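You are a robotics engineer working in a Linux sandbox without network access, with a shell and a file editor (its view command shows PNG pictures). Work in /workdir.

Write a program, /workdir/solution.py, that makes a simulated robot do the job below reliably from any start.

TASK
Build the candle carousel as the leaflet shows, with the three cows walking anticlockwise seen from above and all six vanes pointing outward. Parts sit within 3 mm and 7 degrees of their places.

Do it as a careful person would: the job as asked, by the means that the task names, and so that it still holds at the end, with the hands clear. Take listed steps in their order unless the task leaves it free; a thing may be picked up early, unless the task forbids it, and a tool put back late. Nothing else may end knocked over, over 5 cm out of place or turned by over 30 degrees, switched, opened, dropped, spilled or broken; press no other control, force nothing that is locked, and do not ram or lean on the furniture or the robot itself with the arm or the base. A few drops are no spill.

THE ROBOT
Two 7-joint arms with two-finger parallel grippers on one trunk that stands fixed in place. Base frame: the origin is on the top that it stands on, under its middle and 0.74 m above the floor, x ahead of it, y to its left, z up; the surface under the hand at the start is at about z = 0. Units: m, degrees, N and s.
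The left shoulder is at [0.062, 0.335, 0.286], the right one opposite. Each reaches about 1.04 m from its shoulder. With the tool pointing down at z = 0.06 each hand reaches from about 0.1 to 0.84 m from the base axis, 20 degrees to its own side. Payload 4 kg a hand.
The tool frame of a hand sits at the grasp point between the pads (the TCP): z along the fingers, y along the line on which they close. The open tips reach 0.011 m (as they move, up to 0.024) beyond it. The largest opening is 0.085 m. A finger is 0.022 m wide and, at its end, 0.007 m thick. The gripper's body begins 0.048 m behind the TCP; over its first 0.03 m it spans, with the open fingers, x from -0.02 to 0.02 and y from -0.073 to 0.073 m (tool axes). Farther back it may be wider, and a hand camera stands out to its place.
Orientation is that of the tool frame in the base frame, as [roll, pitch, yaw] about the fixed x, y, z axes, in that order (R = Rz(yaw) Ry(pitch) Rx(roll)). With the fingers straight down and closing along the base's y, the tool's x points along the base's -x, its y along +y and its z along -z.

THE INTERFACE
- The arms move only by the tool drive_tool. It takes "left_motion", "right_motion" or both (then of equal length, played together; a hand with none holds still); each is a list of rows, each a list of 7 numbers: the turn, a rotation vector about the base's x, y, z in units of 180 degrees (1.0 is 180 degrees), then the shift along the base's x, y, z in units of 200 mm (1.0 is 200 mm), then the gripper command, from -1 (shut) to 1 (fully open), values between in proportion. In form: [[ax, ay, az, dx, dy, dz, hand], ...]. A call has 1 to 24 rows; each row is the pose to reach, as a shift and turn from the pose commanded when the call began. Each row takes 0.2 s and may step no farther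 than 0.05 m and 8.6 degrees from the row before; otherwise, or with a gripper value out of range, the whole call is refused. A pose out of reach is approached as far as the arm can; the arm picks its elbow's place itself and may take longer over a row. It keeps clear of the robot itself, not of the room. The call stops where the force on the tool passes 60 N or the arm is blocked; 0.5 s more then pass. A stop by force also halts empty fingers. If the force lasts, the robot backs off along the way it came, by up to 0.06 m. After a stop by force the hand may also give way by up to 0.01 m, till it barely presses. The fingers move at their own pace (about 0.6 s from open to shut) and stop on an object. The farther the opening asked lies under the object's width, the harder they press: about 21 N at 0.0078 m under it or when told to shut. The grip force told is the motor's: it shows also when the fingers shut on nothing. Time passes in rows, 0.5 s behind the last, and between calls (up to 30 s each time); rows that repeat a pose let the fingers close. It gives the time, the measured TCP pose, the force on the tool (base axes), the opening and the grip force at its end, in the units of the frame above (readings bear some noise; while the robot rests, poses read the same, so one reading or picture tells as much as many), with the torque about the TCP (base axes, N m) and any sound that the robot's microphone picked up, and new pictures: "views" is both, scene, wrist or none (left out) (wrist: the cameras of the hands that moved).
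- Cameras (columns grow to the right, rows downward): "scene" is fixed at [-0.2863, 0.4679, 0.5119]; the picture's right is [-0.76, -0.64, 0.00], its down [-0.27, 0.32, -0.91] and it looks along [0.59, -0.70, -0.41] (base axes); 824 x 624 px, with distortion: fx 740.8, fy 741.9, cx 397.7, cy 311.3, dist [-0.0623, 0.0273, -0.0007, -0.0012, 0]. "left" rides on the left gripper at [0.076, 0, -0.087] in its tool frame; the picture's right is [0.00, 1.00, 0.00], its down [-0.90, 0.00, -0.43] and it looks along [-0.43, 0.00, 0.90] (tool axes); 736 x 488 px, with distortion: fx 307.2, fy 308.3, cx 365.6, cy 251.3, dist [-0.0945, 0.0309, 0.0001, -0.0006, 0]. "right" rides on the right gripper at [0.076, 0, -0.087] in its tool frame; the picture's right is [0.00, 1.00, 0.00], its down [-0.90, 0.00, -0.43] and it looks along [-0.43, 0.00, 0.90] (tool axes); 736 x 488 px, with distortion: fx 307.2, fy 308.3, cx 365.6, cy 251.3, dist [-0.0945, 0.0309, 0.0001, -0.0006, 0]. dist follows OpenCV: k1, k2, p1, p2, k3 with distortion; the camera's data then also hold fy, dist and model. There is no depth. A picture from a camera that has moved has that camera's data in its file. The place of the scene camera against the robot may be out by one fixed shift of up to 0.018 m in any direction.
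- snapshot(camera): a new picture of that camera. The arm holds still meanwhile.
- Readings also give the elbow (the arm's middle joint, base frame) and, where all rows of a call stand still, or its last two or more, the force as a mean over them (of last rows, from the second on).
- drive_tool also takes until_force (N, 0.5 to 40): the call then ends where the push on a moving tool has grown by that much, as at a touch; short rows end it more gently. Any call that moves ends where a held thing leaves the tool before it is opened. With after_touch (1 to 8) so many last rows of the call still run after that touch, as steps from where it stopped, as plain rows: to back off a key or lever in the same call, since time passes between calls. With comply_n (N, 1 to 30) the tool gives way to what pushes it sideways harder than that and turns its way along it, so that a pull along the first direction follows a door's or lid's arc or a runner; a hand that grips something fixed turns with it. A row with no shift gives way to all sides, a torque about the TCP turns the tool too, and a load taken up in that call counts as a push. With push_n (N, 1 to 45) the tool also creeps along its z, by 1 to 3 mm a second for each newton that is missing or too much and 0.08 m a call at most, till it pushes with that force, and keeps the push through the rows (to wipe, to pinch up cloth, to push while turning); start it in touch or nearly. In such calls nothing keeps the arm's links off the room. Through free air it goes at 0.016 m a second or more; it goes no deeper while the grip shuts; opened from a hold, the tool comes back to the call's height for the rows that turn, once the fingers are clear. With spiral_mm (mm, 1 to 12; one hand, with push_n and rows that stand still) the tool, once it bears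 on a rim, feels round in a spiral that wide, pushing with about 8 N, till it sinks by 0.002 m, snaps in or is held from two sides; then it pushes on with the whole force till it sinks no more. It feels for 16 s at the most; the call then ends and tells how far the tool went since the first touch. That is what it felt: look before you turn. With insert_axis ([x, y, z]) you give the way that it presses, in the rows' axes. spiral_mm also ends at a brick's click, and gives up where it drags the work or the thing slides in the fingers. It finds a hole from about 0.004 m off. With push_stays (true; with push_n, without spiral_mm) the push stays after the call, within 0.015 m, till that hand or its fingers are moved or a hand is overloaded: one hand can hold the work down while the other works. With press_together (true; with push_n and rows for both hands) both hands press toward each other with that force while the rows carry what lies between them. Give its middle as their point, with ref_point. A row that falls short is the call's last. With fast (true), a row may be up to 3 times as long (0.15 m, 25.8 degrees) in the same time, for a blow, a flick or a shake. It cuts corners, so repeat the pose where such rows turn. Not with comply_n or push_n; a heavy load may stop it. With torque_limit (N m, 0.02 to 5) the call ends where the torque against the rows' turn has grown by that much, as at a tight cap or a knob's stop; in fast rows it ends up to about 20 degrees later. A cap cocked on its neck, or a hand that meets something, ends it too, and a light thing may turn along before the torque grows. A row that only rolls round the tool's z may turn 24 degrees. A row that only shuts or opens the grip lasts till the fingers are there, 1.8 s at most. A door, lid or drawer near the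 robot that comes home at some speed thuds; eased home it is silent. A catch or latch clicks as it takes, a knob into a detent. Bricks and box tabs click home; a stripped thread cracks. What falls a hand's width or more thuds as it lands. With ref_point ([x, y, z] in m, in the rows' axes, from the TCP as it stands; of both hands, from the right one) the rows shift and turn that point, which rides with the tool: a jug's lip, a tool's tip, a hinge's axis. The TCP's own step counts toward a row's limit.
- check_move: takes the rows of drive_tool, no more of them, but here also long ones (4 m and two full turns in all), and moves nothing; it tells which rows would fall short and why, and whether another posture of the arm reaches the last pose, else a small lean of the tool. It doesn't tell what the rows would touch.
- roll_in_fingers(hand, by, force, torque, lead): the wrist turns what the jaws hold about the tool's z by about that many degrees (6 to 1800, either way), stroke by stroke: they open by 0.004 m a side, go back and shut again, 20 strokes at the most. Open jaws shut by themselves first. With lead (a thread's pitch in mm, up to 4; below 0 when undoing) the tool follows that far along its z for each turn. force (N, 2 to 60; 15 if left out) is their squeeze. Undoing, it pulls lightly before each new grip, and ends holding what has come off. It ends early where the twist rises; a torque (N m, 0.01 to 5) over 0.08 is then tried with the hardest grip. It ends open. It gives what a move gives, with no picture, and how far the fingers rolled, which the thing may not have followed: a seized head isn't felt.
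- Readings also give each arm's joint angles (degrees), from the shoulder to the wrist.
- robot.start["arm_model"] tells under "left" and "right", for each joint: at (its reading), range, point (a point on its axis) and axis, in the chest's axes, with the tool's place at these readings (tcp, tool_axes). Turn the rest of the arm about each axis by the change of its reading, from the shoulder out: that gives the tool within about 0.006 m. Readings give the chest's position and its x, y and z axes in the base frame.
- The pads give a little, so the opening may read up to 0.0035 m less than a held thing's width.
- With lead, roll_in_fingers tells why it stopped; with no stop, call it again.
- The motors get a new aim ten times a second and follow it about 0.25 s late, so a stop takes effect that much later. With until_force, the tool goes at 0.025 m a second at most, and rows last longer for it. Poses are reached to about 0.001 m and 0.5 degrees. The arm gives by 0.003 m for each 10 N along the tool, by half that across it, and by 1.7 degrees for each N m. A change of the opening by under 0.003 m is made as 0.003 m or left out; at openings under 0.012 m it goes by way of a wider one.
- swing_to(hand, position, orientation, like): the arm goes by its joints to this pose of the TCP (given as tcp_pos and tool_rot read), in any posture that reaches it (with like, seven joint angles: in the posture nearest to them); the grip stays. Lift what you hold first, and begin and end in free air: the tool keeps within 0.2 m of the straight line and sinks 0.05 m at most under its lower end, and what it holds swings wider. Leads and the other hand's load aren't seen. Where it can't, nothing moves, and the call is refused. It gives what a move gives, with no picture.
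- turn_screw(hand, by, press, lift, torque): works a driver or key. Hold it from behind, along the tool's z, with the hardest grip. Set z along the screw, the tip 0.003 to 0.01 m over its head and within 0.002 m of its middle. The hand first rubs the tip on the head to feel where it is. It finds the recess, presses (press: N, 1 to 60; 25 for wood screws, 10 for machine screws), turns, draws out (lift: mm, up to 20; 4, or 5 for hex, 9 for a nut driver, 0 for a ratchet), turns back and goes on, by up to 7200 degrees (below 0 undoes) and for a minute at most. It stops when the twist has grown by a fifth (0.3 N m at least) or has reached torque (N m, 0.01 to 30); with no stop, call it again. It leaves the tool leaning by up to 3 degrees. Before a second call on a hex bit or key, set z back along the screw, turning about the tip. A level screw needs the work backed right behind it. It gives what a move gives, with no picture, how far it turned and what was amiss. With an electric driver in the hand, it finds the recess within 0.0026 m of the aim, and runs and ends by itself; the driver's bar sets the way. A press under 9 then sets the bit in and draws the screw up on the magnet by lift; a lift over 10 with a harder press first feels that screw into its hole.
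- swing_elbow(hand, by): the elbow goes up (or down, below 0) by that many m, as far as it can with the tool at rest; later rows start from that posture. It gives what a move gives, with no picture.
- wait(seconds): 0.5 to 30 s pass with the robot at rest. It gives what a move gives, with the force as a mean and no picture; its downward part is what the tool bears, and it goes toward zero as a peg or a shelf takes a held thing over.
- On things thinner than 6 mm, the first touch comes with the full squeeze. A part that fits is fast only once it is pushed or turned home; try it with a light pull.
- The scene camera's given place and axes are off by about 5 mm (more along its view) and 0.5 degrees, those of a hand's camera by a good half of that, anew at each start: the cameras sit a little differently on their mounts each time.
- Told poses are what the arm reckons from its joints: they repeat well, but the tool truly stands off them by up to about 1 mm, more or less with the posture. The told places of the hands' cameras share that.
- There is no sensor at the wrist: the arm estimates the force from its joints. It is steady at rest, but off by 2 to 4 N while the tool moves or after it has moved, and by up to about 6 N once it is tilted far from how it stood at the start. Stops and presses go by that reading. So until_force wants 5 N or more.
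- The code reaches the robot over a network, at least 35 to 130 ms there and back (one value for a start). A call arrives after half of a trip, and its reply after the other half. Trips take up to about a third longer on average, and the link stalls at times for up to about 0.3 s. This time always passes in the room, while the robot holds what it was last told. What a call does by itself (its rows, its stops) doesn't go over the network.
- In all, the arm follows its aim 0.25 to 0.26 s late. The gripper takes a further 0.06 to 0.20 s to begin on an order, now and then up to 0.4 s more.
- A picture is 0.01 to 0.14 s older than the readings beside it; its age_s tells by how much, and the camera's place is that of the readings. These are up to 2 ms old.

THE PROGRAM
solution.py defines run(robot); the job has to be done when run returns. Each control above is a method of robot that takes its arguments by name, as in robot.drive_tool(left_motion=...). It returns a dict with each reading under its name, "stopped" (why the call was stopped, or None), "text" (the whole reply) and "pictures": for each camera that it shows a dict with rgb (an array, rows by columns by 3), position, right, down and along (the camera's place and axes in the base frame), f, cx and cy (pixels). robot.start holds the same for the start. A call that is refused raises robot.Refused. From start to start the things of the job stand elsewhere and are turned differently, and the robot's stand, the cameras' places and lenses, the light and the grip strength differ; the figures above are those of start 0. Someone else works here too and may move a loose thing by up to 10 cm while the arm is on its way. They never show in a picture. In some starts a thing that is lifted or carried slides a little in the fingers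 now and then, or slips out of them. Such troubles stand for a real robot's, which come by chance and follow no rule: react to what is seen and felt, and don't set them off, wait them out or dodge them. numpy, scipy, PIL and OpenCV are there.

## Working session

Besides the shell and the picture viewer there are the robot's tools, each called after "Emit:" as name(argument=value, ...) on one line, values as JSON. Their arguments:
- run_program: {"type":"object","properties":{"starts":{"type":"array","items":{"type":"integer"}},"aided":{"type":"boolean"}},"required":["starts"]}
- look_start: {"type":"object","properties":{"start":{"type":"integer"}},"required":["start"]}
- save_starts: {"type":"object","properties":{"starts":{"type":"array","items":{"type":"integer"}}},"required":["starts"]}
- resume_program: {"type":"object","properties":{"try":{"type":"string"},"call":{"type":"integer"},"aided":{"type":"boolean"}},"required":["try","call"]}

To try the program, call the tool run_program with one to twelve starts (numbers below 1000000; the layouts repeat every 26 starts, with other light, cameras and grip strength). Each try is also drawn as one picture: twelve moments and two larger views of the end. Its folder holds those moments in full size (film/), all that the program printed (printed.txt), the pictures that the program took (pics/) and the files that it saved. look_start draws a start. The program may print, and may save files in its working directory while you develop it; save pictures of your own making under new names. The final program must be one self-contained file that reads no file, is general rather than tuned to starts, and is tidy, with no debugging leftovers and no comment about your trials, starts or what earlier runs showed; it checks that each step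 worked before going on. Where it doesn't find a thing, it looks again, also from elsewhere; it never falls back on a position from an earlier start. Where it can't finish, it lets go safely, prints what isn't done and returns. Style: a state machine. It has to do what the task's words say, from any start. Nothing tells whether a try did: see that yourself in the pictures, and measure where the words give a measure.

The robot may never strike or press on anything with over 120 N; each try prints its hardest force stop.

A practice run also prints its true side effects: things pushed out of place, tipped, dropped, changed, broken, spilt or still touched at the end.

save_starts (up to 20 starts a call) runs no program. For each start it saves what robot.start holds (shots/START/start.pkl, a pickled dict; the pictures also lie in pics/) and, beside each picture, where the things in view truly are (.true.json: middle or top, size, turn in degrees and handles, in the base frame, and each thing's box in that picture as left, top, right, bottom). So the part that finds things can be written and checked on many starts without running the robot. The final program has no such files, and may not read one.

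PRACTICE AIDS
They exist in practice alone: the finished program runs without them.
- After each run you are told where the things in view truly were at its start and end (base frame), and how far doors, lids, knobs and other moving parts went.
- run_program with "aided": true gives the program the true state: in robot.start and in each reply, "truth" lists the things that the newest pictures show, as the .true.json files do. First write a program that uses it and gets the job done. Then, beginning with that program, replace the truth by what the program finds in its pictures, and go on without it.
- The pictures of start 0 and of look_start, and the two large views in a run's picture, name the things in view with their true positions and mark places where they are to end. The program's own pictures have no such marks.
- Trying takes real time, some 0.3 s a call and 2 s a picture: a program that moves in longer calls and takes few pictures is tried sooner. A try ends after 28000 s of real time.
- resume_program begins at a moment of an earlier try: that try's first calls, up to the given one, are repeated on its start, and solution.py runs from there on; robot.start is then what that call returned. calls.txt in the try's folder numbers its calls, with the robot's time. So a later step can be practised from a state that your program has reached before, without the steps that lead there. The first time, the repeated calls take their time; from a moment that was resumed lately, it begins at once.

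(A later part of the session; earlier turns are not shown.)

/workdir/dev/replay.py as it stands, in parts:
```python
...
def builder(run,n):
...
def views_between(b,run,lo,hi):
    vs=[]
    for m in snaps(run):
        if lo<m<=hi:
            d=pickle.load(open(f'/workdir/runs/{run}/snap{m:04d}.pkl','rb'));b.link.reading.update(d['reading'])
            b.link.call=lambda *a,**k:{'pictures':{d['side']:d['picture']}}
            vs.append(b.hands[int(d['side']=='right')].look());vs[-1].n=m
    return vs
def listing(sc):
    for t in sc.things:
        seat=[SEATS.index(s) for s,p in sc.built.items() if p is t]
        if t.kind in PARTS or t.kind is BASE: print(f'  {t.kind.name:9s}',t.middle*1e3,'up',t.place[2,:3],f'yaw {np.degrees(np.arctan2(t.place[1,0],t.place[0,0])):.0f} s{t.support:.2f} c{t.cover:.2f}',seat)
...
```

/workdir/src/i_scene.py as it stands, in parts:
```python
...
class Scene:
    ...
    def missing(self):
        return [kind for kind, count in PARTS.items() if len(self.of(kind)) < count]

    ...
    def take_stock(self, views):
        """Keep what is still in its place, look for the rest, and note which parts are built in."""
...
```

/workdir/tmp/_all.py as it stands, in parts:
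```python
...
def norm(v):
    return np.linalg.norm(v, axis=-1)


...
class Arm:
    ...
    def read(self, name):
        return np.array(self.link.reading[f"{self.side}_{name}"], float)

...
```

```bash
cd /workdir && cat > tmp/t_f2.py <<'E'
exec(open('/workdir/dev/replay.py').read())
import time
b=builder('025_start30',257);sc=b.scene;pl=b.planner
vs=views_between(b,'025_start30',257,309);sc.take_stock(vs);listing(sc);print(len(vs),[k.name for k in sc.missing()])
ims=[]
for n in (247,256):
    d=pickle.load(open(f'/workdir/runs/025_start30/snap{n:04d}.pkl','rb'));ims.append(d['picture']['rgb'])
ims+=[pickle.load(open(f'/workdir/runs/025_start30/snap{v.n:04d}.pkl','rb'))['picture']['rgb'] for v in vs[6:14] if norm(np.array(pickle.load(open(f'/workdir/runs/025_start30/snap{v.n:04d}.pkl','rb'))['picture']['position'])[:2]-[.25,-.4])<.2][:4]
ims+=[ims[0]*0]*(6-len(ims))
cv2.imwrite('/workdir/tmp/m.png',np.vstack([np.hstack([(255*(i/255)**.7).astype('u1') for i in ims[k:k+2]]) for k in (0,2,4)])[:,:,::-1])
E
export OPENBLAS_NUM_THREADS=1; timeout 560 python3 tmp/t_f2.py; sed -n '/def still_there/,$p' src/i_scene.py; grep -n "^def anyhow" -A16 src/*.py | cut -d- -f3-; grep -n "^def recognise" -A22 src/*.py | cut -d- -f3-
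```

```text
  base      [ 231.91 -130.27    9.85] up [0. 0. 1.] yaw -90 s0.77 c0.00 []
  platter   [171.64 129.54  90.91] up [-0.13 -0.11  0.99] yaw 48 s0.80 c0.00 []
  pillar    [ 231.89 -199.09   76.54] up [-0.  0.  1.] yaw 95 s0.00 c0.00 [4]
  pillar    [232.04 -61.29  76.09] up [0. 0. 1.] yaw -178 s0.00 c0.00 [5]
  hub       [  80.27 -143.63   13.09] up [-0.  0.  1.] yaw -21 s0.81 c0.00 []
  candle    [ 301.02 -130.35   39.44] up [-0. -0.  1.] yaw 30 s0.00 c0.00 [6]
  candle    [ 163.34 -130.23   41.48] up [-0.03  0.04  1.  ] yaw -121 s0.00 c0.00 [7]
  crossbar  [303.   139.78   7.15] up [-0.    0.02  1.  ] yaw 73 s0.77 c0.00 []
  cow       [ 130.49 -234.14    6.7 ] up [ 0.02  1.   -0.03] yaw -51 s0.74 c0.00 []
  cow       [ 307.29 -235.48    7.87] up [ 0.    1.   -0.01] yaw 77 s0.75 c0.00 []
  cow       [ 151.32 -279.32   20.63] up [-0.01 -0.05  1.  ] yaw -28 s0.67 c0.00 []
  vane      [329.96  96.8   24.96] up [-0.07 -0.45  0.89] yaw -17 s0.87 c0.00 []
  vane      [304.33 138.55  18.72] up [ 0.01 -0.02  1.  ] yaw -0 s0.83 c0.00 []
  vane      [412.86 151.21  10.54] up [ 0.09 -0.96  0.26] yaw 164 s0.85 c0.00 []
  vane      [393.11 -96.64  31.36] up [ 0. -0.  1.] yaw -0 s0.83 c0.00 []
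  vane      [302.1  -33.47  10.17] up [ 0.1  -0.96  0.26] yaw -12 s0.77 c0.00 []
  vane      [ 263.   -395.31   10.98] up [ 0.09 -0.95  0.29] yaw -8 s0.84 c0.57 []
15 []
    def still_there(self, thing, views):
        """Whether the pictures show a thing about where it was; its place is brought up to date.
        A part that is built in may be hidden by the others, so it takes plain signs to give it up."""
        others = self.others(thing)
        if thing.kind not in PARTS:
            found = Thing(thing.kind, thing.place)
            there = fit([found], [standing(thing.place, 2, 2 * MM)], views, others, ROUGH) > 0.4
        else:
            found = recognise(thing.kind, Belief(thing.place, 2, MM, shift(thing.middle)), nearest_views(views, thing.middle, 8), others, 0)
            if thing in self.built.values():
                return not found or found.support > 0.5 or found.cover > -0.5
            there = found and found.support > 0.5 and (merit(found) > -0.15 or found.support > 0.6 and found.cover > -0.3)
        if there:
            before, thing.place, thing.support = thing.place, found.place, found.support
            self.carry_along(thing, before)
        return there

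    def follow_carousel(self, views):
        """Find the base again if it has been moved, and see how far the platter and the hub have spun."""
        base = self.of(BASE)[0]
        if not self.still_there(base, views):
            before, found = base.place, find_flat(BASE, views, [thing for thing in self.others(base) if thing.kind not in PARTS])
            base.place = min(found.place, found.place @ turn(Z, 180), key=lambda place: difference(before, place)[1])
            self.carry_along(base, before)
        for rotor in self.riders(base, [PLATTER]) + [part for part in self.built.values() if part.kind is HUB]:
            spinning, before = [rotor, *self.riders(rotor, (COW, VANE))], rotor.place
            find_turn(spinning, views, self.others(*spinning))
            self.carry_along(rotor, before, *spinning)

    def take_stock(self, views):
        """Keep what is still in its place, look for the rest, and note which parts are built in."""
        if self.built:
            self.follow_carousel(views)
        for thing in [thing for kind in SEARCH_ORDER for thing in self.of(kind)]:
            if not self.still_there(thing, views):
                self.things.remove(thing)
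        self.built = {seat: part for seat, part in self.built.items() if part in self.things}
        kept = len(self.things)
        for kind in SEARCH_ORDER:
            while len(self.of(kind)) < PARTS.get(kind, 1):
                thing = self.find(kind, views)
                if not thing:
                    break
                self.things.append(thing)
        for k, thing in list(enumerate(self.things))[kept:]:
            if thing.kind in (COW, VANE) and merit(thing) < 0.3:
                again = recognise(thing.kind, anyhow(thing.kind, thing.middle, 0.008), nearest_views(views, thing.middle, 6), self.others(thing), 6000)
                self.things[k] = max(thing, again, key=merit)
        if not self.built:
            calibrate([thing for thing in self.things if thing.support > 0.6 and thing.kind is not PANE_RACK], views, self.things, FINE[:1])
        for seat in itertools.chain(*STEPS):
            if seat not in self.built and (seat.parent is BASE or any(built.kind is seat.parent for built in self.built)):
                self.built.update((seat, part) for part in self.loose() if self.sits(part, seat))

    def find(self, kind, views):
        if kind not in PARTS:
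            return find_flat(kind, views, self.things)
        lying = find_flat(kind, views, self.things) if kind is CROSSBAR else None
        options = [lying if convincing(lying) else max(lying, find_loose(kind, views, self.things), key=merit)]
        for seat in self.open_seats():
            seated = Thing(seat.kind, self.goal(seat))
            if seat.kind is kind and not any(self.sits(part, seat) for part in self.of(kind)) and self.still_there(seated, views):
                options.append(seated)
        return max(options, key=lambda thing: thing.support if thing else -1)
src/f_find.py:125:def anyhow(kind, point, metres):
    """The belief in a thing that lies in any way with its middle near a point."""
    return Belief(shift(point - kind.shape.middle), 120, metres, shift(point))


def nearest_views(views, point, count):
    views = [view for view in views if view.sees(view.project(point[None])[0])[0] and view.project(point)[1] > 0.05]
    return sorted(views, key=lambda view: norm(view.pose[:3, 3] - point))[:count]


def seeds(kind, views, known, heights, count, upright_only=False):
    """Points where unexplained paint of this kind is thickest."""
    size = 0.02 if kind is PLATTER else 0.004
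    volume = chart(views, [HIDE, GREEN] if kind is COW else kind.shape.colours[:1], heights, known)
    volume = ndimage.gaussian_filter(volume.mean(0, keepdims=True) if upright_only else volume, (0, size / CELL, size / CELL))
    volume[:, taken(thing for thing in known if thing.kind is LEAFLET) | ~among_the_kit(known)] = -1
    return [point + heights[k] * Z for score, k, point in peaks(volume, count, 0.025) if score > -0.6]
src/f_colour.py:166:def recognise(kind, belief, views, known, tries=600):
    """The thing at its best place within the belief, with how well its colours and its edges fit there.
    With no tries, only the edges draw it from the believed place."""
    judge = Judge(kind.shape, belief, views, known)
    if not judge.windows:
        return None
    options, places = [], list(search(kind, belief, judge, tries)) if tries else [belief.place]
    if belief.spread[:3].min() > 0.6:
        places += [place @ twin for place in places[:2] for twin in kind.twins]
    for place in places:
        thing = Thing(kind, place)
        near = Belief(place, 6, 3 * MM, shift(thing.middle)) if belief.spread[:3].max() > 0.6 else belief
        fit([thing], [near], views, known, ROUGH[1:])
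        judge.rate(thing)
        options.append(thing)
    most = max([abs(thing.score) for thing in options] + [1e-9])
    return max(options, key=lambda thing: 0.6 * thing.score / most + thing.support)


def track(things, beliefs, views, known, loose_views=()):
    """Follow a part, and the things beside it, from their believed places. Edges that run side by side
    can hold a fit at a wrong place, so the part starts from several."""
    kind, belief, options = things[0].kind, beliefs[0], []
```

View /workdir/tmp/m.png

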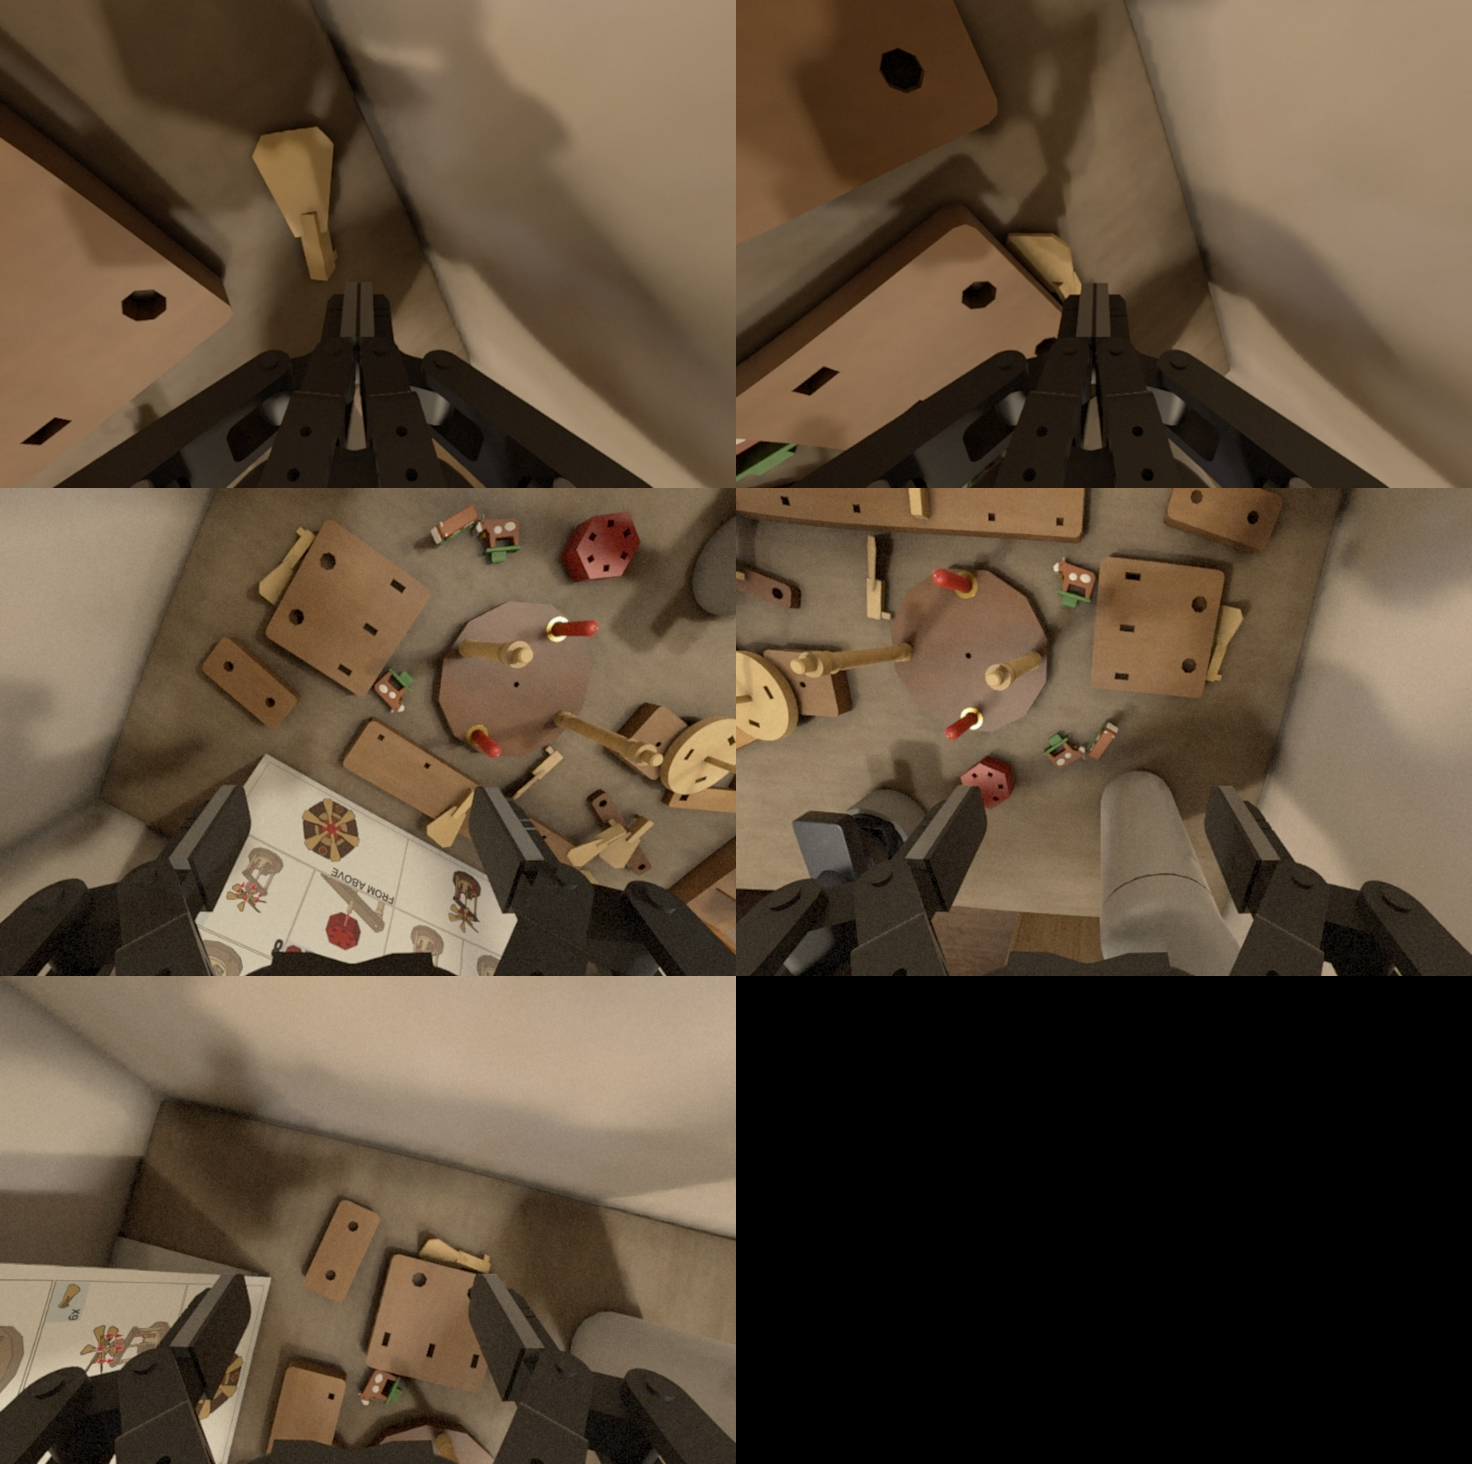

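```bash
cd /workdir && ls tmp | head -100 && wc -l src/*.py && cat tmp/t_f2.py && cat tmp/x_rake3.py
```

```text
_all.py
a.py
boot.pkl
comp0.pkl
comp1.pkl
dbg.py
e1.py
ed.py
edit7.py
ends.png
f0.txt
f1.txt
f2.txt
fake
feat.npy
fix1.py
fix2.py
fk2.txt
fk22.txt
fk24.txt
fk3.txt
fk4.txt
fk7.txt
h0.txt
h1.txt
lay0.png
lay1.png
lens_left.pkl
lens_right.pkl
lst.py
m.png
m2.png
m3.png
mont.py
o0.txt
o1
o1.txt
o2
o2.txt
px.npy
s0.txt
s1.txt
solution_018_dev.py
solution_022.py
src_bak1
src_bak2
src_bak3
src_bak4
src_bak5
src_bak6
src_bak7
src_bak8
stock0.pkl
stock1.pkl
stock10.pkl
stock11.pkl
stock12.pkl
stock13.pkl
stock14.pkl
stock15.pkl
stock16.pkl
stock17.pkl
stock18.pkl
stock19.pkl
stock2.pkl
stock20.pkl
stock21.pkl
stock22.pkl
stock23.pkl
stock24.pkl
stock25.pkl
stock3.pkl
stock4.pkl
stock5.pkl
stock6.pkl
stock7.pkl
stock8.pkl
stock9.pkl
stockbak
t.py
t1.py
t2.py
t3.py
t4.py
t47.py
t_c.py
t_cnt.py
t_comp.py
t_d.py
t_drag.py
t_e.py
t_f2.py
t_fake_skew.py
t_fine.py
t_hub.py
t_miss.py
t_p.py
t_pass.py
t_ref.py
t_rel.py
   120 src/a_geometry.py
   135 src/b_solids.py
   144 src/c_shapes.py
    99 src/d_parts.py
   202 src/e_vision.py
   200 src/f_colour.py
   196 src/f_find.py
    91 src/g_kinematics.py
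   243 src/h_arm.py
   201 src/i_scene.py
   145 src/j_grasps.py
   132 src/k_hand.py
   331 src/l_plan.py
   385 src/m_build.py
  2624 total
exec(open('/workdir/dev/replay.py').read())
import time
b=builder('025_start30',257);sc=b.scene;pl=b.planner
vs=views_between(b,'025_start30',257,309);sc.take_stock(vs);listing(sc);print(len(vs),[k.name for k in sc.missing()])
ims=[]
for n in (247,256):
    d=pickle.load(open(f'/workdir/runs/025_start30/snap{n:04d}.pkl','rb'));ims.append(d['picture']['rgb'])
ims+=[pickle.load(open(f'/workdir/runs/025_start30/snap{v.n:04d}.pkl','rb'))['picture']['rgb'] for v in vs[6:14] if norm(np.array(pickle.load(open(f'/workdir/runs/025_start30/snap{v.n:04d}.pkl','rb'))['picture']['position'])[:2]-[.25,-.4])<.2][:4]
ims+=[ims[0]*0]*(6-len(ims))
cv2.imwrite('/workdir/tmp/m.png',np.vstack([np.hstack([(255*(i/255)**.7).astype('u1') for i in ims[k:k+2]]) for k in (0,2,4)])[:,:,::-1])
DEV_TROUBLES=8;STEPLOG=False
_drag=Builder.drag;_choose=Builder.choose;_examine=Builder.examine;_mode=[None];_done=[];_room=Scene.room;_extra=[]
def drag(self):
    p=self.plan;_done.append(p.part.middle);before=p.part.middle;n=len(self.planner.dragged)
    try: return _drag(self)
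    finally: print('DRAG',p.part.kind.name,'pressed' if p.pressed else 'rake',f'lean {angle_between(-Z,p.tool[:3,2]):.0f}','from',(before*1e3).round(),'way',(p.way[:2]*1e3).round(),'moved',((p.part.middle-before)*1e3).round(),'' if len(self.planner.dragged)>n else 'NOT DONE')
def choose(self):
    sc=self.scene
    if _mode[0] is None:
        _mode[0]=4 if norm(sc.of(BASE)[0].place[:2,3]-[.232,-.13])<.01 and min(p.middle[1] for p in sc.of(VANE))<-.43 else 0
        if _mode[0]==4:
            _extra.append(sc.carousel())
            for st in STEPS:
                if st[0].kind not in (PILLAR,CANDLE): st.clear()
            sc.on_site=lambda:[p for p in Scene.on_site(sc) if p.middle[2]>0.017 and p.kind is VANE][:0]
            self.planner.hemmed_in=lambda p:False
    if _mode[0]==4:
        if sc.open_seats(): return _choose(self)
        sc.room=lambda:_room(sc)+_extra[0];_mode[0]=5
    if _mode[0]==5:
        self.picks+=1
        if self.picks>25: print('GAVE UP');return None
        self.plan=self.planner.fetch([min(sc.of(VANE),key=lambda p:p.middle[1])],False);self.setbacks=0
        if not self.plan: print('NO PLAN');return None
        return self.drag if isinstance(self.plan,Drag) else self.pick
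    if self.picks>=12: print('12 picks, drags',len(_done));return None
    return _choose(self)
def examine(self):
    r=_examine(self)
    if _mode[0]==5 or _done and self.holder.part.kind is VANE and norm((self.holder.part.middle-_done[-1])[:2])<.05: print('PICKED at',self.link.reading['clock'],'picks',self.picks);return None
    return r
Builder.drag,Builder.choose,Builder.examine=drag,choose,examine
```

```bash
cd /workdir && cat src/l_plan.py
```

```text
# ------------------------------------------------------------------ choosing grasps, postures and places

PASS_COST = 2.0
HOVER, RAKE_GAP = 4 * MM, 5 * MM
TABLE_MIDDLE = np.array([0.28, 0, 0])
Pick = collections.namedtuple("Pick", "cost hand part grasp posture to_build")
Drag = collections.namedtuple("Drag", "cost hand part tool posture way pressed")
Fitting = collections.namedtuple("Fitting", "cost seat same grasp posture")
Meeting = collections.namedtuple("Meeting", "cost grasp giving taking")
Resting = collections.namedtuple("Resting", "cost place posture")


def cheapest(options, count=1, usable=bool):
    """The cheapest usable one of the first so many options that are not None, or else of the next so many."""
    options, found = filter(None, options), None
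    for _ in range(3):
        found = found or next(filter(usable, sorted(itertools.islice(options, count), key=lambda option: option[0])[:4]), None)
    return found


def posture_for(hand, poses, world):
    """The cost of the best posture at the first pose from which straight moves reach the others, and that posture."""
    for q, cost in itertools.islice(zip(*hand.postures(poses[0], world)), 5):
        if hand.follow(q, poses[1:], world) is not None:
            return 0.3 * cost, q
    return None


def repeats(tools, earlier):
    """For each pose of the tool, how many of the earlier ones were much the same."""
    return sum((norm(tools[:, :3, 3] - tool[:3, 3]) < 0.015) & (np.abs(tools[:, :3, 1] @ tool[:3, 1]) > 0.9)
               & (tools[:, :3, 2] @ tool[:3, 2] > 0.9) for tool in earlier)


class Planner:
    def __init__(self, scene, hands):
        self.scene, self.hands = scene, hands
        self.tried, self.dragged, self.watched, self.takers_for = [], [], [], {}

    def room_for(self, hand, *without):
        """The world of one hand while the other is parked."""
        return self.scene.solids(*without) + hand.other.solids(hand.other.parked(), hand_solids(OPEN), 0.01)

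    def next_move(self):
        """What brings the job on: clearing the site and what the carousel would hem in, then fetching a part that is due."""
        scene, kind = self.scene, self.scene.open_seats()[0].kind
        on_site, due = scene.on_site(), [part for part in scene.loose() if part.kind is kind]
        if not due:
            raise Trouble(f"no {kind.name} was found")
        if len(on_site) > 1 or on_site and on_site[0] not in due:
            return self.fetch(on_site, False)
        return self.fetch([part for part in scene.loose() if part not in due and self.hemmed_in(part)], False) or self.fetch(on_site or due, True)

    def hemmed_in(self, part):
        """Whether a part lies so near the base that it will be hard to get at when its turn comes."""
        if norm(part.middle - self.scene.of(BASE)[0].middle) > 0.18:
            return False
        fixed = self.scene.solids(*self.scene.loose())
        now, later = (self.pick_costs(part, world).min() for world in (fixed, fixed + self.scene.carousel(part.kind)))
        return later > 1.9 and (later > now + 0.5 or np.isinf(now))

    def fetch(self, parts, to_build):
        """The pick that gets hold of one of these parts, or else the pick or drag that helps to free one."""
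        scene, centre = self.scene, self.scene.of(BASE)[0].middle
        covering = [other for part in parts for other in scene.lying_on(part)]
        free = sorted((part for part in parts if not scene.lying_on(part)),
                      key=lambda part: self.pick_costs(part, scene.solids(part)).min() + 10 * norm(part.middle - centre))
        hindering = (other for part in parts for other in self.hindering(part, to_build))
        return (cheapest((self.pick(part, to_build) for part in free), 2)
                or cheapest(self.pick(part, False) for part in itertools.chain(covering, hindering, parts))
                or cheapest(map(self.drag, covering + parts)))

    def hindering(self, part, to_build):
        """The loose neighbours of a part without which it could be picked up."""
        things = self.scene.things
        near = [other for other in self.scene.loose() if other is not part and clearance(part.kind.solids, part.place, other.solids(), 0.1)[0] < 0.08]
        for other in sorted(near, key=lambda other: norm(other.middle - part.middle)):
            self.scene.things = [thing for thing in things if thing is not other]
            freed = self.pick(part, to_build)
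            self.scene.things = things
            if freed:
                yield other

    def goals(self, part):
        return [(seat, same) for seat in self.scene.open_seats() if seat.kind is part.kind for same in same_places(part.kind)]

    def fitting_costs(self, part, grasps):
        """For each goal and grasp, what speaks against building the part in so."""
        goals, world = self.goals(part), self.scene.solids(part)
        costs = np.full((len(goals), len(grasps)), np.inf)
        for row, (seat, same) in zip(costs, goals):
            row[grasps.final] = grasps[grasps.final].building(part.kind, self.scene.goal(seat) @ same, world)
        return costs

    def takers(self, part):
        """Grasps worth passing the part to, and for each hand what it costs to build it in by way of each."""
        key = part.kind, len(self.scene.built)
        if key not in self.takers_for:
            grasps, world = grasps_of(part.kind), self.scene.solids(part)
            final = grasps[grasps.final]
            costs = final.costs + np.min([final.building(part.kind, self.scene.goal(seat), world) for seat in self.scene.open_seats()], 0)
            last = final[final.best(costs, 3, 60)]
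            takers = last + grasps[grasps.best(grasps.costs, 1)]
            rests = np.full((2, len(takers)), np.inf)
            for side, i in itertools.product(range(2), range(len(last))):
                fitting = self.fitting(self.hands[side], part, last[i])
                rests[side, i] = fitting.cost if fitting else np.inf
            steps = takers.passing(takers) + takers.costs + PASS_COST
            for _ in range(2):
                rests = np.minimum(rests, (steps + rests[::-1, None]).min(2))
            self.takers_for[key] = takers, rests + takers.costs + PASS_COST
        return self.takers_for[key]

    def pick_costs(self, part, world):
        """What speaks against each grasp. One that has been tried at this very place is shunned, and after two tries ruled out."""
        grasps = grasps_of(part.kind)
        tries = repeats(part.place @ grasps.tools, self.tried)
        return grasps.costs + grasps.strain(part.place, world) + np.where(tries < 2, 4 * tries, np.inf)

    def pick(self, part, to_build):
        """The best way to pick up a part, with a view to building it in or only to moving it aside."""
        costs = self.pick_costs(part, self.scene.solids(part))
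        chosen = grasps_of(part.kind).best(costs, 4, 160)
        grasps, costs = grasps_of(part.kind)[chosen], costs[chosen]

        def option(hand, i, rest, direct):
            tool, world = part.place @ grasps.tools[i], self.room_for(hand, part)
            entry = way_out(tool, -tool[:3, 2], hand_solids(grasps.openings[i]), self.scene.solids(), STAND_OFF)
            found = posture_for(hand, [entry, tool, shift(0.06 * Z) @ tool], world)
            if found and direct:
                fitting = self.fitting(hand, part, grasps[i])
                found, rest = fitting and found, fitting and fitting.cost
            return found and Pick(costs[i] + found[0] + rest, hand, part, grasps[i], found[1], to_build)

        def best(rests, direct=False):
            order = sorted(np.argwhere(np.isfinite(rests)), key=lambda pair: costs[pair[1]] + rests[pair[0], pair[1]])
            return cheapest((option(self.hands[side], i, rests[side, i], direct) for side, i in order), 10,
                            lambda pick: pick.hand.route(pick.posture, self.room_for(pick.hand), pick.grasp.openings[0]))

        if not to_build or not len(grasps):
            return best(np.zeros((2, len(grasps))))
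        plan = best(np.tile(self.fitting_costs(part, grasps).min(0), (2, 1)), True)
        if plan and plan.cost < costs[0] + PASS_COST + 2:
            return plan
        takers, rests = self.takers(part)
        return cheapest([plan, best((grasps.passing(takers) + rests[::-1, None]).min(2) + 0.5)], 2)

    def ways_out(self, part):
        """The best few free ways to slide a part, each with what it will then cost to pick it up, also if it stays behind."""
        start, beside = part.place, join([self.scene.room()] + [thing.solids() for thing in self.scene.others(part)])
        touch = min(clearance(part.kind.solids, start, beside)[0], 2 * MM) - 1.5 * MM
        ways = [length * level(degrees) for degrees in range(0, 360, 20) for length in (0.025, 0.05, 0.09)]
        ways = [way for way in ways if clearance(part.kind.solids, [shift(k / 8 * way) @ start for k in range(1, 9)], beside).min() > touch]

        def remoteness(spot):
            return 10 * norm(spot - TABLE_MIDDLE) + 50 * sum(max(0.22 - norm((spot - hand.kin.shoulder)[:2]), 0) for hand in self.hands)

        def rough(way):
            there = Thing(part.kind, shift(way) @ start)
            return (min(self.pick_costs(there, TABLE + beside).min(), 8) - 30 * clearance(part.kind.solids, there.place, beside, 0.04)[0]
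                    + remoteness(there.middle))

        def pick_cost(way):
            part.place = shift(way) @ start
            pick = self.pick(part, False)
            part.place = start
            return min(pick.cost, 10) if pick else 10

        def close(way):
            return (pick_cost(way) + pick_cost(0.6 * way)) / 2 + 10 * norm(way) + remoteness(part.middle + way), way

        return sorted(map(close, sorted(ways, key=rough)[:16]), key=lambda way: way[0])[:5]

    def drag(self, part):
        """How to draw a part that cannot be gripped to where it can, with the shut fingers behind it or else pressed on it."""
        scene, pads, world = self.scene, hand_solids(0), self.scene.solids(part)
        leans = [(0, 0)] + list(itertools.product((18, 32), range(0, 360, 45)))
        tips = np.array([turn(level(about_axis), lean) @ turn(Z, heading) @ turn(X, 180) @ shift(-tip_reach(0) * Z)
                         for lean, about_axis in leans for heading in range(0, 360, 30)])

        def closing_in(tools, direction, solids, gap):
            for _ in range(8):
                tools[:, :3, 3] += np.outer(clearance(pads, tools, solids, 0.05) - gap, direction)
            return tools

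        body, underside = apply(part.place, part.shape.pieces[0].mean(0)), clearance(part.kind.solids, part.place, TABLE, 1)[0]
        on_top = closing_in(shift(body + 0.03 * Z) @ tips, -Z, part.solids(), 0)
        low = closing_in(shift((body + part.middle) / 2) @ tips, -Z, TABLE, max(underside, 0) + 3 * MM)

        def options(gain, way, tools, pressed):
            coming = [clearance(pads, tools @ shift(-step * Z), world if pressed else scene.solids(), 0.012) for step in (0, 0.01, 0.025, STAND_OFF)]
            gaps = np.min(coming + [clearance(pads, shift(share * way) @ tools, world, 0.012) for share in (0.25, 0.5, 0.75, 1)], 0)
            off_middle = norm((tools[:, :3, 3] + tip_reach(0) * tools[:, :3, 2] - part.middle)[:, :2])
            costs = (gain + 0.004 / np.maximum(gaps, MM) + (np.arccos(-tools[:, 2, 2].clip(-1, 1)) / 0.5) ** 2
                     + (4 if pressed else 40 * off_middle) + 4 * repeats(tools, self.dragged))
            return [(cost, way, tool, hand, pressed) for cost, tool in zip(costs[gaps > 2 * MM], tools[gaps > 2 * MM]) for hand in self.hands]

        def option(cost, way, tool, hand, pressed):
            entry = way_out(tool, -tool[:3, 2], pads, scene.solids(), STAND_OFF)
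            found = posture_for(hand, [entry, tool, shift(way) @ tool, shift(way + 0.04 * Z) @ tool], self.room_for(hand, part))
            return found and Drag(cost + found[0], hand, part, tool, found[1], way, pressed)

        order = []
        for gain, way in self.ways_out(part):
            behind = closing_in(shift(-0.07 * unit(way)) @ low, unit(way), part.solids(), RAKE_GAP)
            behind = behind[clearance(pads, shift(2.5 * RAKE_GAP * unit(way)) @ behind, part.solids()) < 0]
            order += options(gain, way, on_top, True) + options(gain, way + RAKE_GAP * unit(way), behind, False)
        order.sort(key=lambda each: each[0])
        return cheapest(itertools.starmap(option, order), 8, lambda drag: drag.hand.route(drag.posture, self.room_for(drag.hand), 0))

    def fitting(self, hand, part, grasp, now=False):
        """The best seat for a part that is held so, and the posture over it; for now, with a free way there."""
        narrow = Grasps(grasp.tools, grasp.widths, np.minimum(grasp.widths + 4 * MM, OPEN), grasp.costs, grasp.final)
        grasps = grasp + narrow
        goals, costs, world = self.goals(part), self.fitting_costs(part, grasps) + [0, 0.3], self.room_for(hand, part)
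        loaded = hand_solids(grasp.widths[0]) + part.kind.solids.at(inverse(grasp.tools[0]))

        def option(k, i):
            seat, same = goals[k]
            tool = self.scene.goal(seat) @ same @ grasp.tools[0]
            entry = way_out(self.scene.mouths(seat)[0] @ same @ grasp.tools[0], Z, loaded, world, 0.02)
            found = posture_for(hand, [entry, tool, tool @ shift(-STAND_OFF * Z)], world)
            return found and Fitting(costs[k, i] + found[0], seat, same, grasps[i], found[1])

        best = costs.min(1)
        return cheapest((option(k, costs[k].argmin()) for k in np.argsort(best)[:np.isfinite(best).sum()]), 6,
                        lambda fitting: not now or hand.route(fitting.posture, world))

    def passing(self, giver):
        """The best way to pass on the part in a hand."""
        takers, rests = self.takers(giver.part)
        costs = giver.grasp.passing(takers)[0] + rests[self.hands.index(giver.other)]
        return cheapest((self.meeting(giver, takers[i], costs[i]) for i in takers.best(costs, 1, 16)), 3)

    def meeting(self, giver, grasp, cost):
        """Where the hands can meet, low over the work top and with each arm on its own side."""
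        taker, world = giver.other, self.scene.solids(giver.part)
        give, take = giver.grasp.tools[0], grasp.tools[0]
        apart = give[:3, 2] - take[:3, 2]
        upward = -give[:3, 2] - take[:3, 2] + 0.05 * give[:3, 0]
        own = frame(upward, apart, (give[:3, 3] + take[:3, 3]) / 2)
        spots = np.array(list(itertools.product((0.24, 0.32), (-0.1, 0.02, 0.1, 0.18), (0.09, 0.13, 0.18, 0.24, 0.3),
                                                (-35, 0, 35), (-40, -20, 0, 20, 40), (-20, 0, 20))))
        side = 90 if taker.side == "left" else -90
        places = np.array([upright(spot[:3], side + spot[3]) @ turn(X, spot[4]) @ turn(Y, spot[5]) for spot in spots]) @ inverse(own)
        stand_off = take @ shift(-1.6 * STAND_OFF * Z)
        both = join([giver.hand().at(give), giver.hand().at(give @ shift(-STAND_OFF * Z)),
                     hand_solids(grasp.openings[0]).at(take), hand_solids(grasp.openings[0]).at(stand_off)])
        over_base = norm(spots[:, :2] - self.scene.of(BASE)[0].place[:2, 3]) < 0.12
        wishes = 5 * spots[:, 2] + np.abs(spots[:, 3:]) @ [0.004, 0.005, 0.006] + over_base + np.abs(spots[:, 1] - 0.05)
        wishes[clearance(both, places, world, 0.03) < 0.025] = np.inf

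        def option(k):
            giving = posture_for(giver, [places[k] @ give, places[k] @ give @ shift(-STAND_OFF * Z)], world + taker.column)
            if giving:
                taking = posture_for(taker, [places[k] @ stand_off, places[k] @ take], world + giver.solids(giving[1], PALM))
                return taking and Meeting(cost + 0.5 * (wishes[k] + giving[0] + taking[0]), grasp, giving[1], taking[1])

        return cheapest(map(option, np.argsort(wishes)[:min(np.isfinite(wishes).sum(), 80)]), 8,
                        lambda meeting: giver.route(meeting.giving, self.room_for(giver, giver.part)))

    def resting(self, hand):
        """A free place on the work top for the part in a hand, which keeps its lie if the hand is over it; a pillar is tipped over."""
        part, scene = hand.part, self.scene
        loaded, world = hand.hand().at(hand.grasp.tools[0]), self.room_for(hand, part)
        lies = [pose(part.place[:3, :3]) @ shift(-part.shape.middle)]
        if hand.tool[2, 2] > -0.5:
            lies = [align(hand.tool[:3, 2], -Z) @ lies[0]]
        if part.kind is PILLAR and abs(part.place[2, 2]) > 0.5:
            lies = [turn(level(degrees), 65) @ lies[0] for degrees in range(0, 360, 90)]
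        lies = [shift((0.1 + MM - clearance(loaded, shift(0.1 * Z) @ lie, TABLE, 1)[0]) * Z) @ lie for lie in lies]
        spots = np.array(list(itertools.product(np.arange(0.12, 0.46, 0.02), np.arange(scene.wall + 0.12, 0.3, 0.02), [0], range(0, 360, 45))))
        places = (np.array([upright(spot[:3], spot[3]) for spot in spots])[:, None] @ np.array(lies)).reshape(-1, 4, 4)
        standing_about = join([scene.room(), hand.column, hand.other.column] + [thing.solids() for thing in scene.others(part)])
        gaps = clearance(part.kind.solids, places, standing_about, 0.05)
        from_site = norm(places[:, :2, 3] - scene.of(BASE)[0].place[:2, 3])
        costs = 60 * (0.05 - gaps) + 30 * np.maximum(0.19 - from_site, 0) + 3 * norm(places[:, :2, 3] - TABLE_MIDDLE[:2])
        costs[gaps < 0.008] = np.inf
        later = world + scene.carousel()

        def option(k):
            tool, strain = places[k] @ hand.grasp.tools[0], hand.grasp.strain(shift(2 * MM * Z) @ places[k], later, 100)[0]
            found = np.isfinite(strain) and posture_for(hand, [way_out(tool, Z, hand.hand(), world, 0.03), tool, tool @ shift(-STAND_OFF * Z)], world)
            return found and Resting(costs[k] + strain + found[0], places[k], found[1])

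        return cheapest(map(option, np.argsort(costs)[:min(np.isfinite(costs).sum(), 400)]), 12, lambda resting: hand.route(resting.posture, world))

    def lookout(self, holder, seat):
        """A posture of the free arm from which its camera sees the held part go into its seat."""
        watcher, part = holder.other, holder.part
        goal = self.scene.goal(seat)
        lift = part.middle[2] - apply(goal, part.shape.middle)[2]
        seated = shift(-lift * Z) @ holder.tool
        things = self.scene.solids(part)
        swept = join([holder.hand().at(holder.tool), holder.hand().at(seated), hand_solids(holder.grasp.openings[0]).at(seated @ shift(-STAND_OFF * Z))])
        world = things + swept + holder.solids()
        hover = shift((seat.depth + HOVER) * Z)
        centre = goal[:3, 3] + (seat.depth / 2 + HOVER) * Z
        marks = apply(hover @ shift(-lift * Z) @ part.place, part.shape.patches[0][::2])
        weights = 1 / np.maximum(norm(marks - centre), 0.015)
        hiding = Hulls.around(hand_solids(holder.width).at(hover @ seated) + join(thing.solids() for thing in self.scene.others(part)))
        own_sight = unit((apply(hover @ seated, CAMERA[:3, 3]) - centre) * [1, 1, 0])
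        tools, wishes = [], []
        earlier = [unit(eye - centre) for watched_seat, eye in self.watched if watched_seat is seat]
        for azimuth, elevation in itertools.product(range(0, 360, 15), (20, 30, 42, 54)):
            way = unit(level(azimuth) + math.tan(math.radians(elevation)) * Z)
            wish = 5 * np.average(hiding.hide(marks, centre + 0.17 * way, 2 * MM), weights=weights)
            wish += 3 * (way @ own_sight) ** 2 + elevation / (12 if part.kind is HUB else 50) + sum(way @ before > 0.9 for before in earlier)
            for distance, aside, roll in itertools.product((0.14, 0.17, 0.21), ((0, -22), (0, 0), (28, -10), (-28, -10)), range(0, 360, 45)):
                camera = frame(-way, np.cross(Z, way), centre + distance * way) @ turn(Z, roll) @ turn(X, aside[1]) @ turn(Y, aside[0])
                tools.append(camera @ inverse(CAMERA))
                wishes.append(wish + 8 * distance)
        tools = np.array(tools)
        wishes = np.array(wishes) + (np.arccos(-tools[:, 2, 2]) / 1.1) ** 2
        wrists = tools[:, :3, 3] - 0.3 * tools[:, :3, 2]
        own_side = (wrists - centre) @ unit(watcher.kin.shoulder - holder.kin.shoulder)
        wishes += 3 * np.maximum(norm(wrists - watcher.kin.shoulder) - 0.5, 0) + 5 * np.maximum(0.12 - own_side, 0)
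        order = np.argsort(wishes)[:3000]
        order = order[clearance(watcher.hand(), tools[order], world, 0.02) > 0.015]

        def option(k):
            found = posture_for(watcher, tools[k:k + 1], world)
            return found and (wishes[k] + found[0], found[1])

        found = cheapest(map(option, order[:600]), 16, lambda found: watcher.route(found[1], watcher.surroundings()))
        if not found:
            return watcher.parked()
        self.watched.append((seat, apply(watcher.kin.tool_at(found[1]), CAMERA[:3, 3])))
        return found[1]
```

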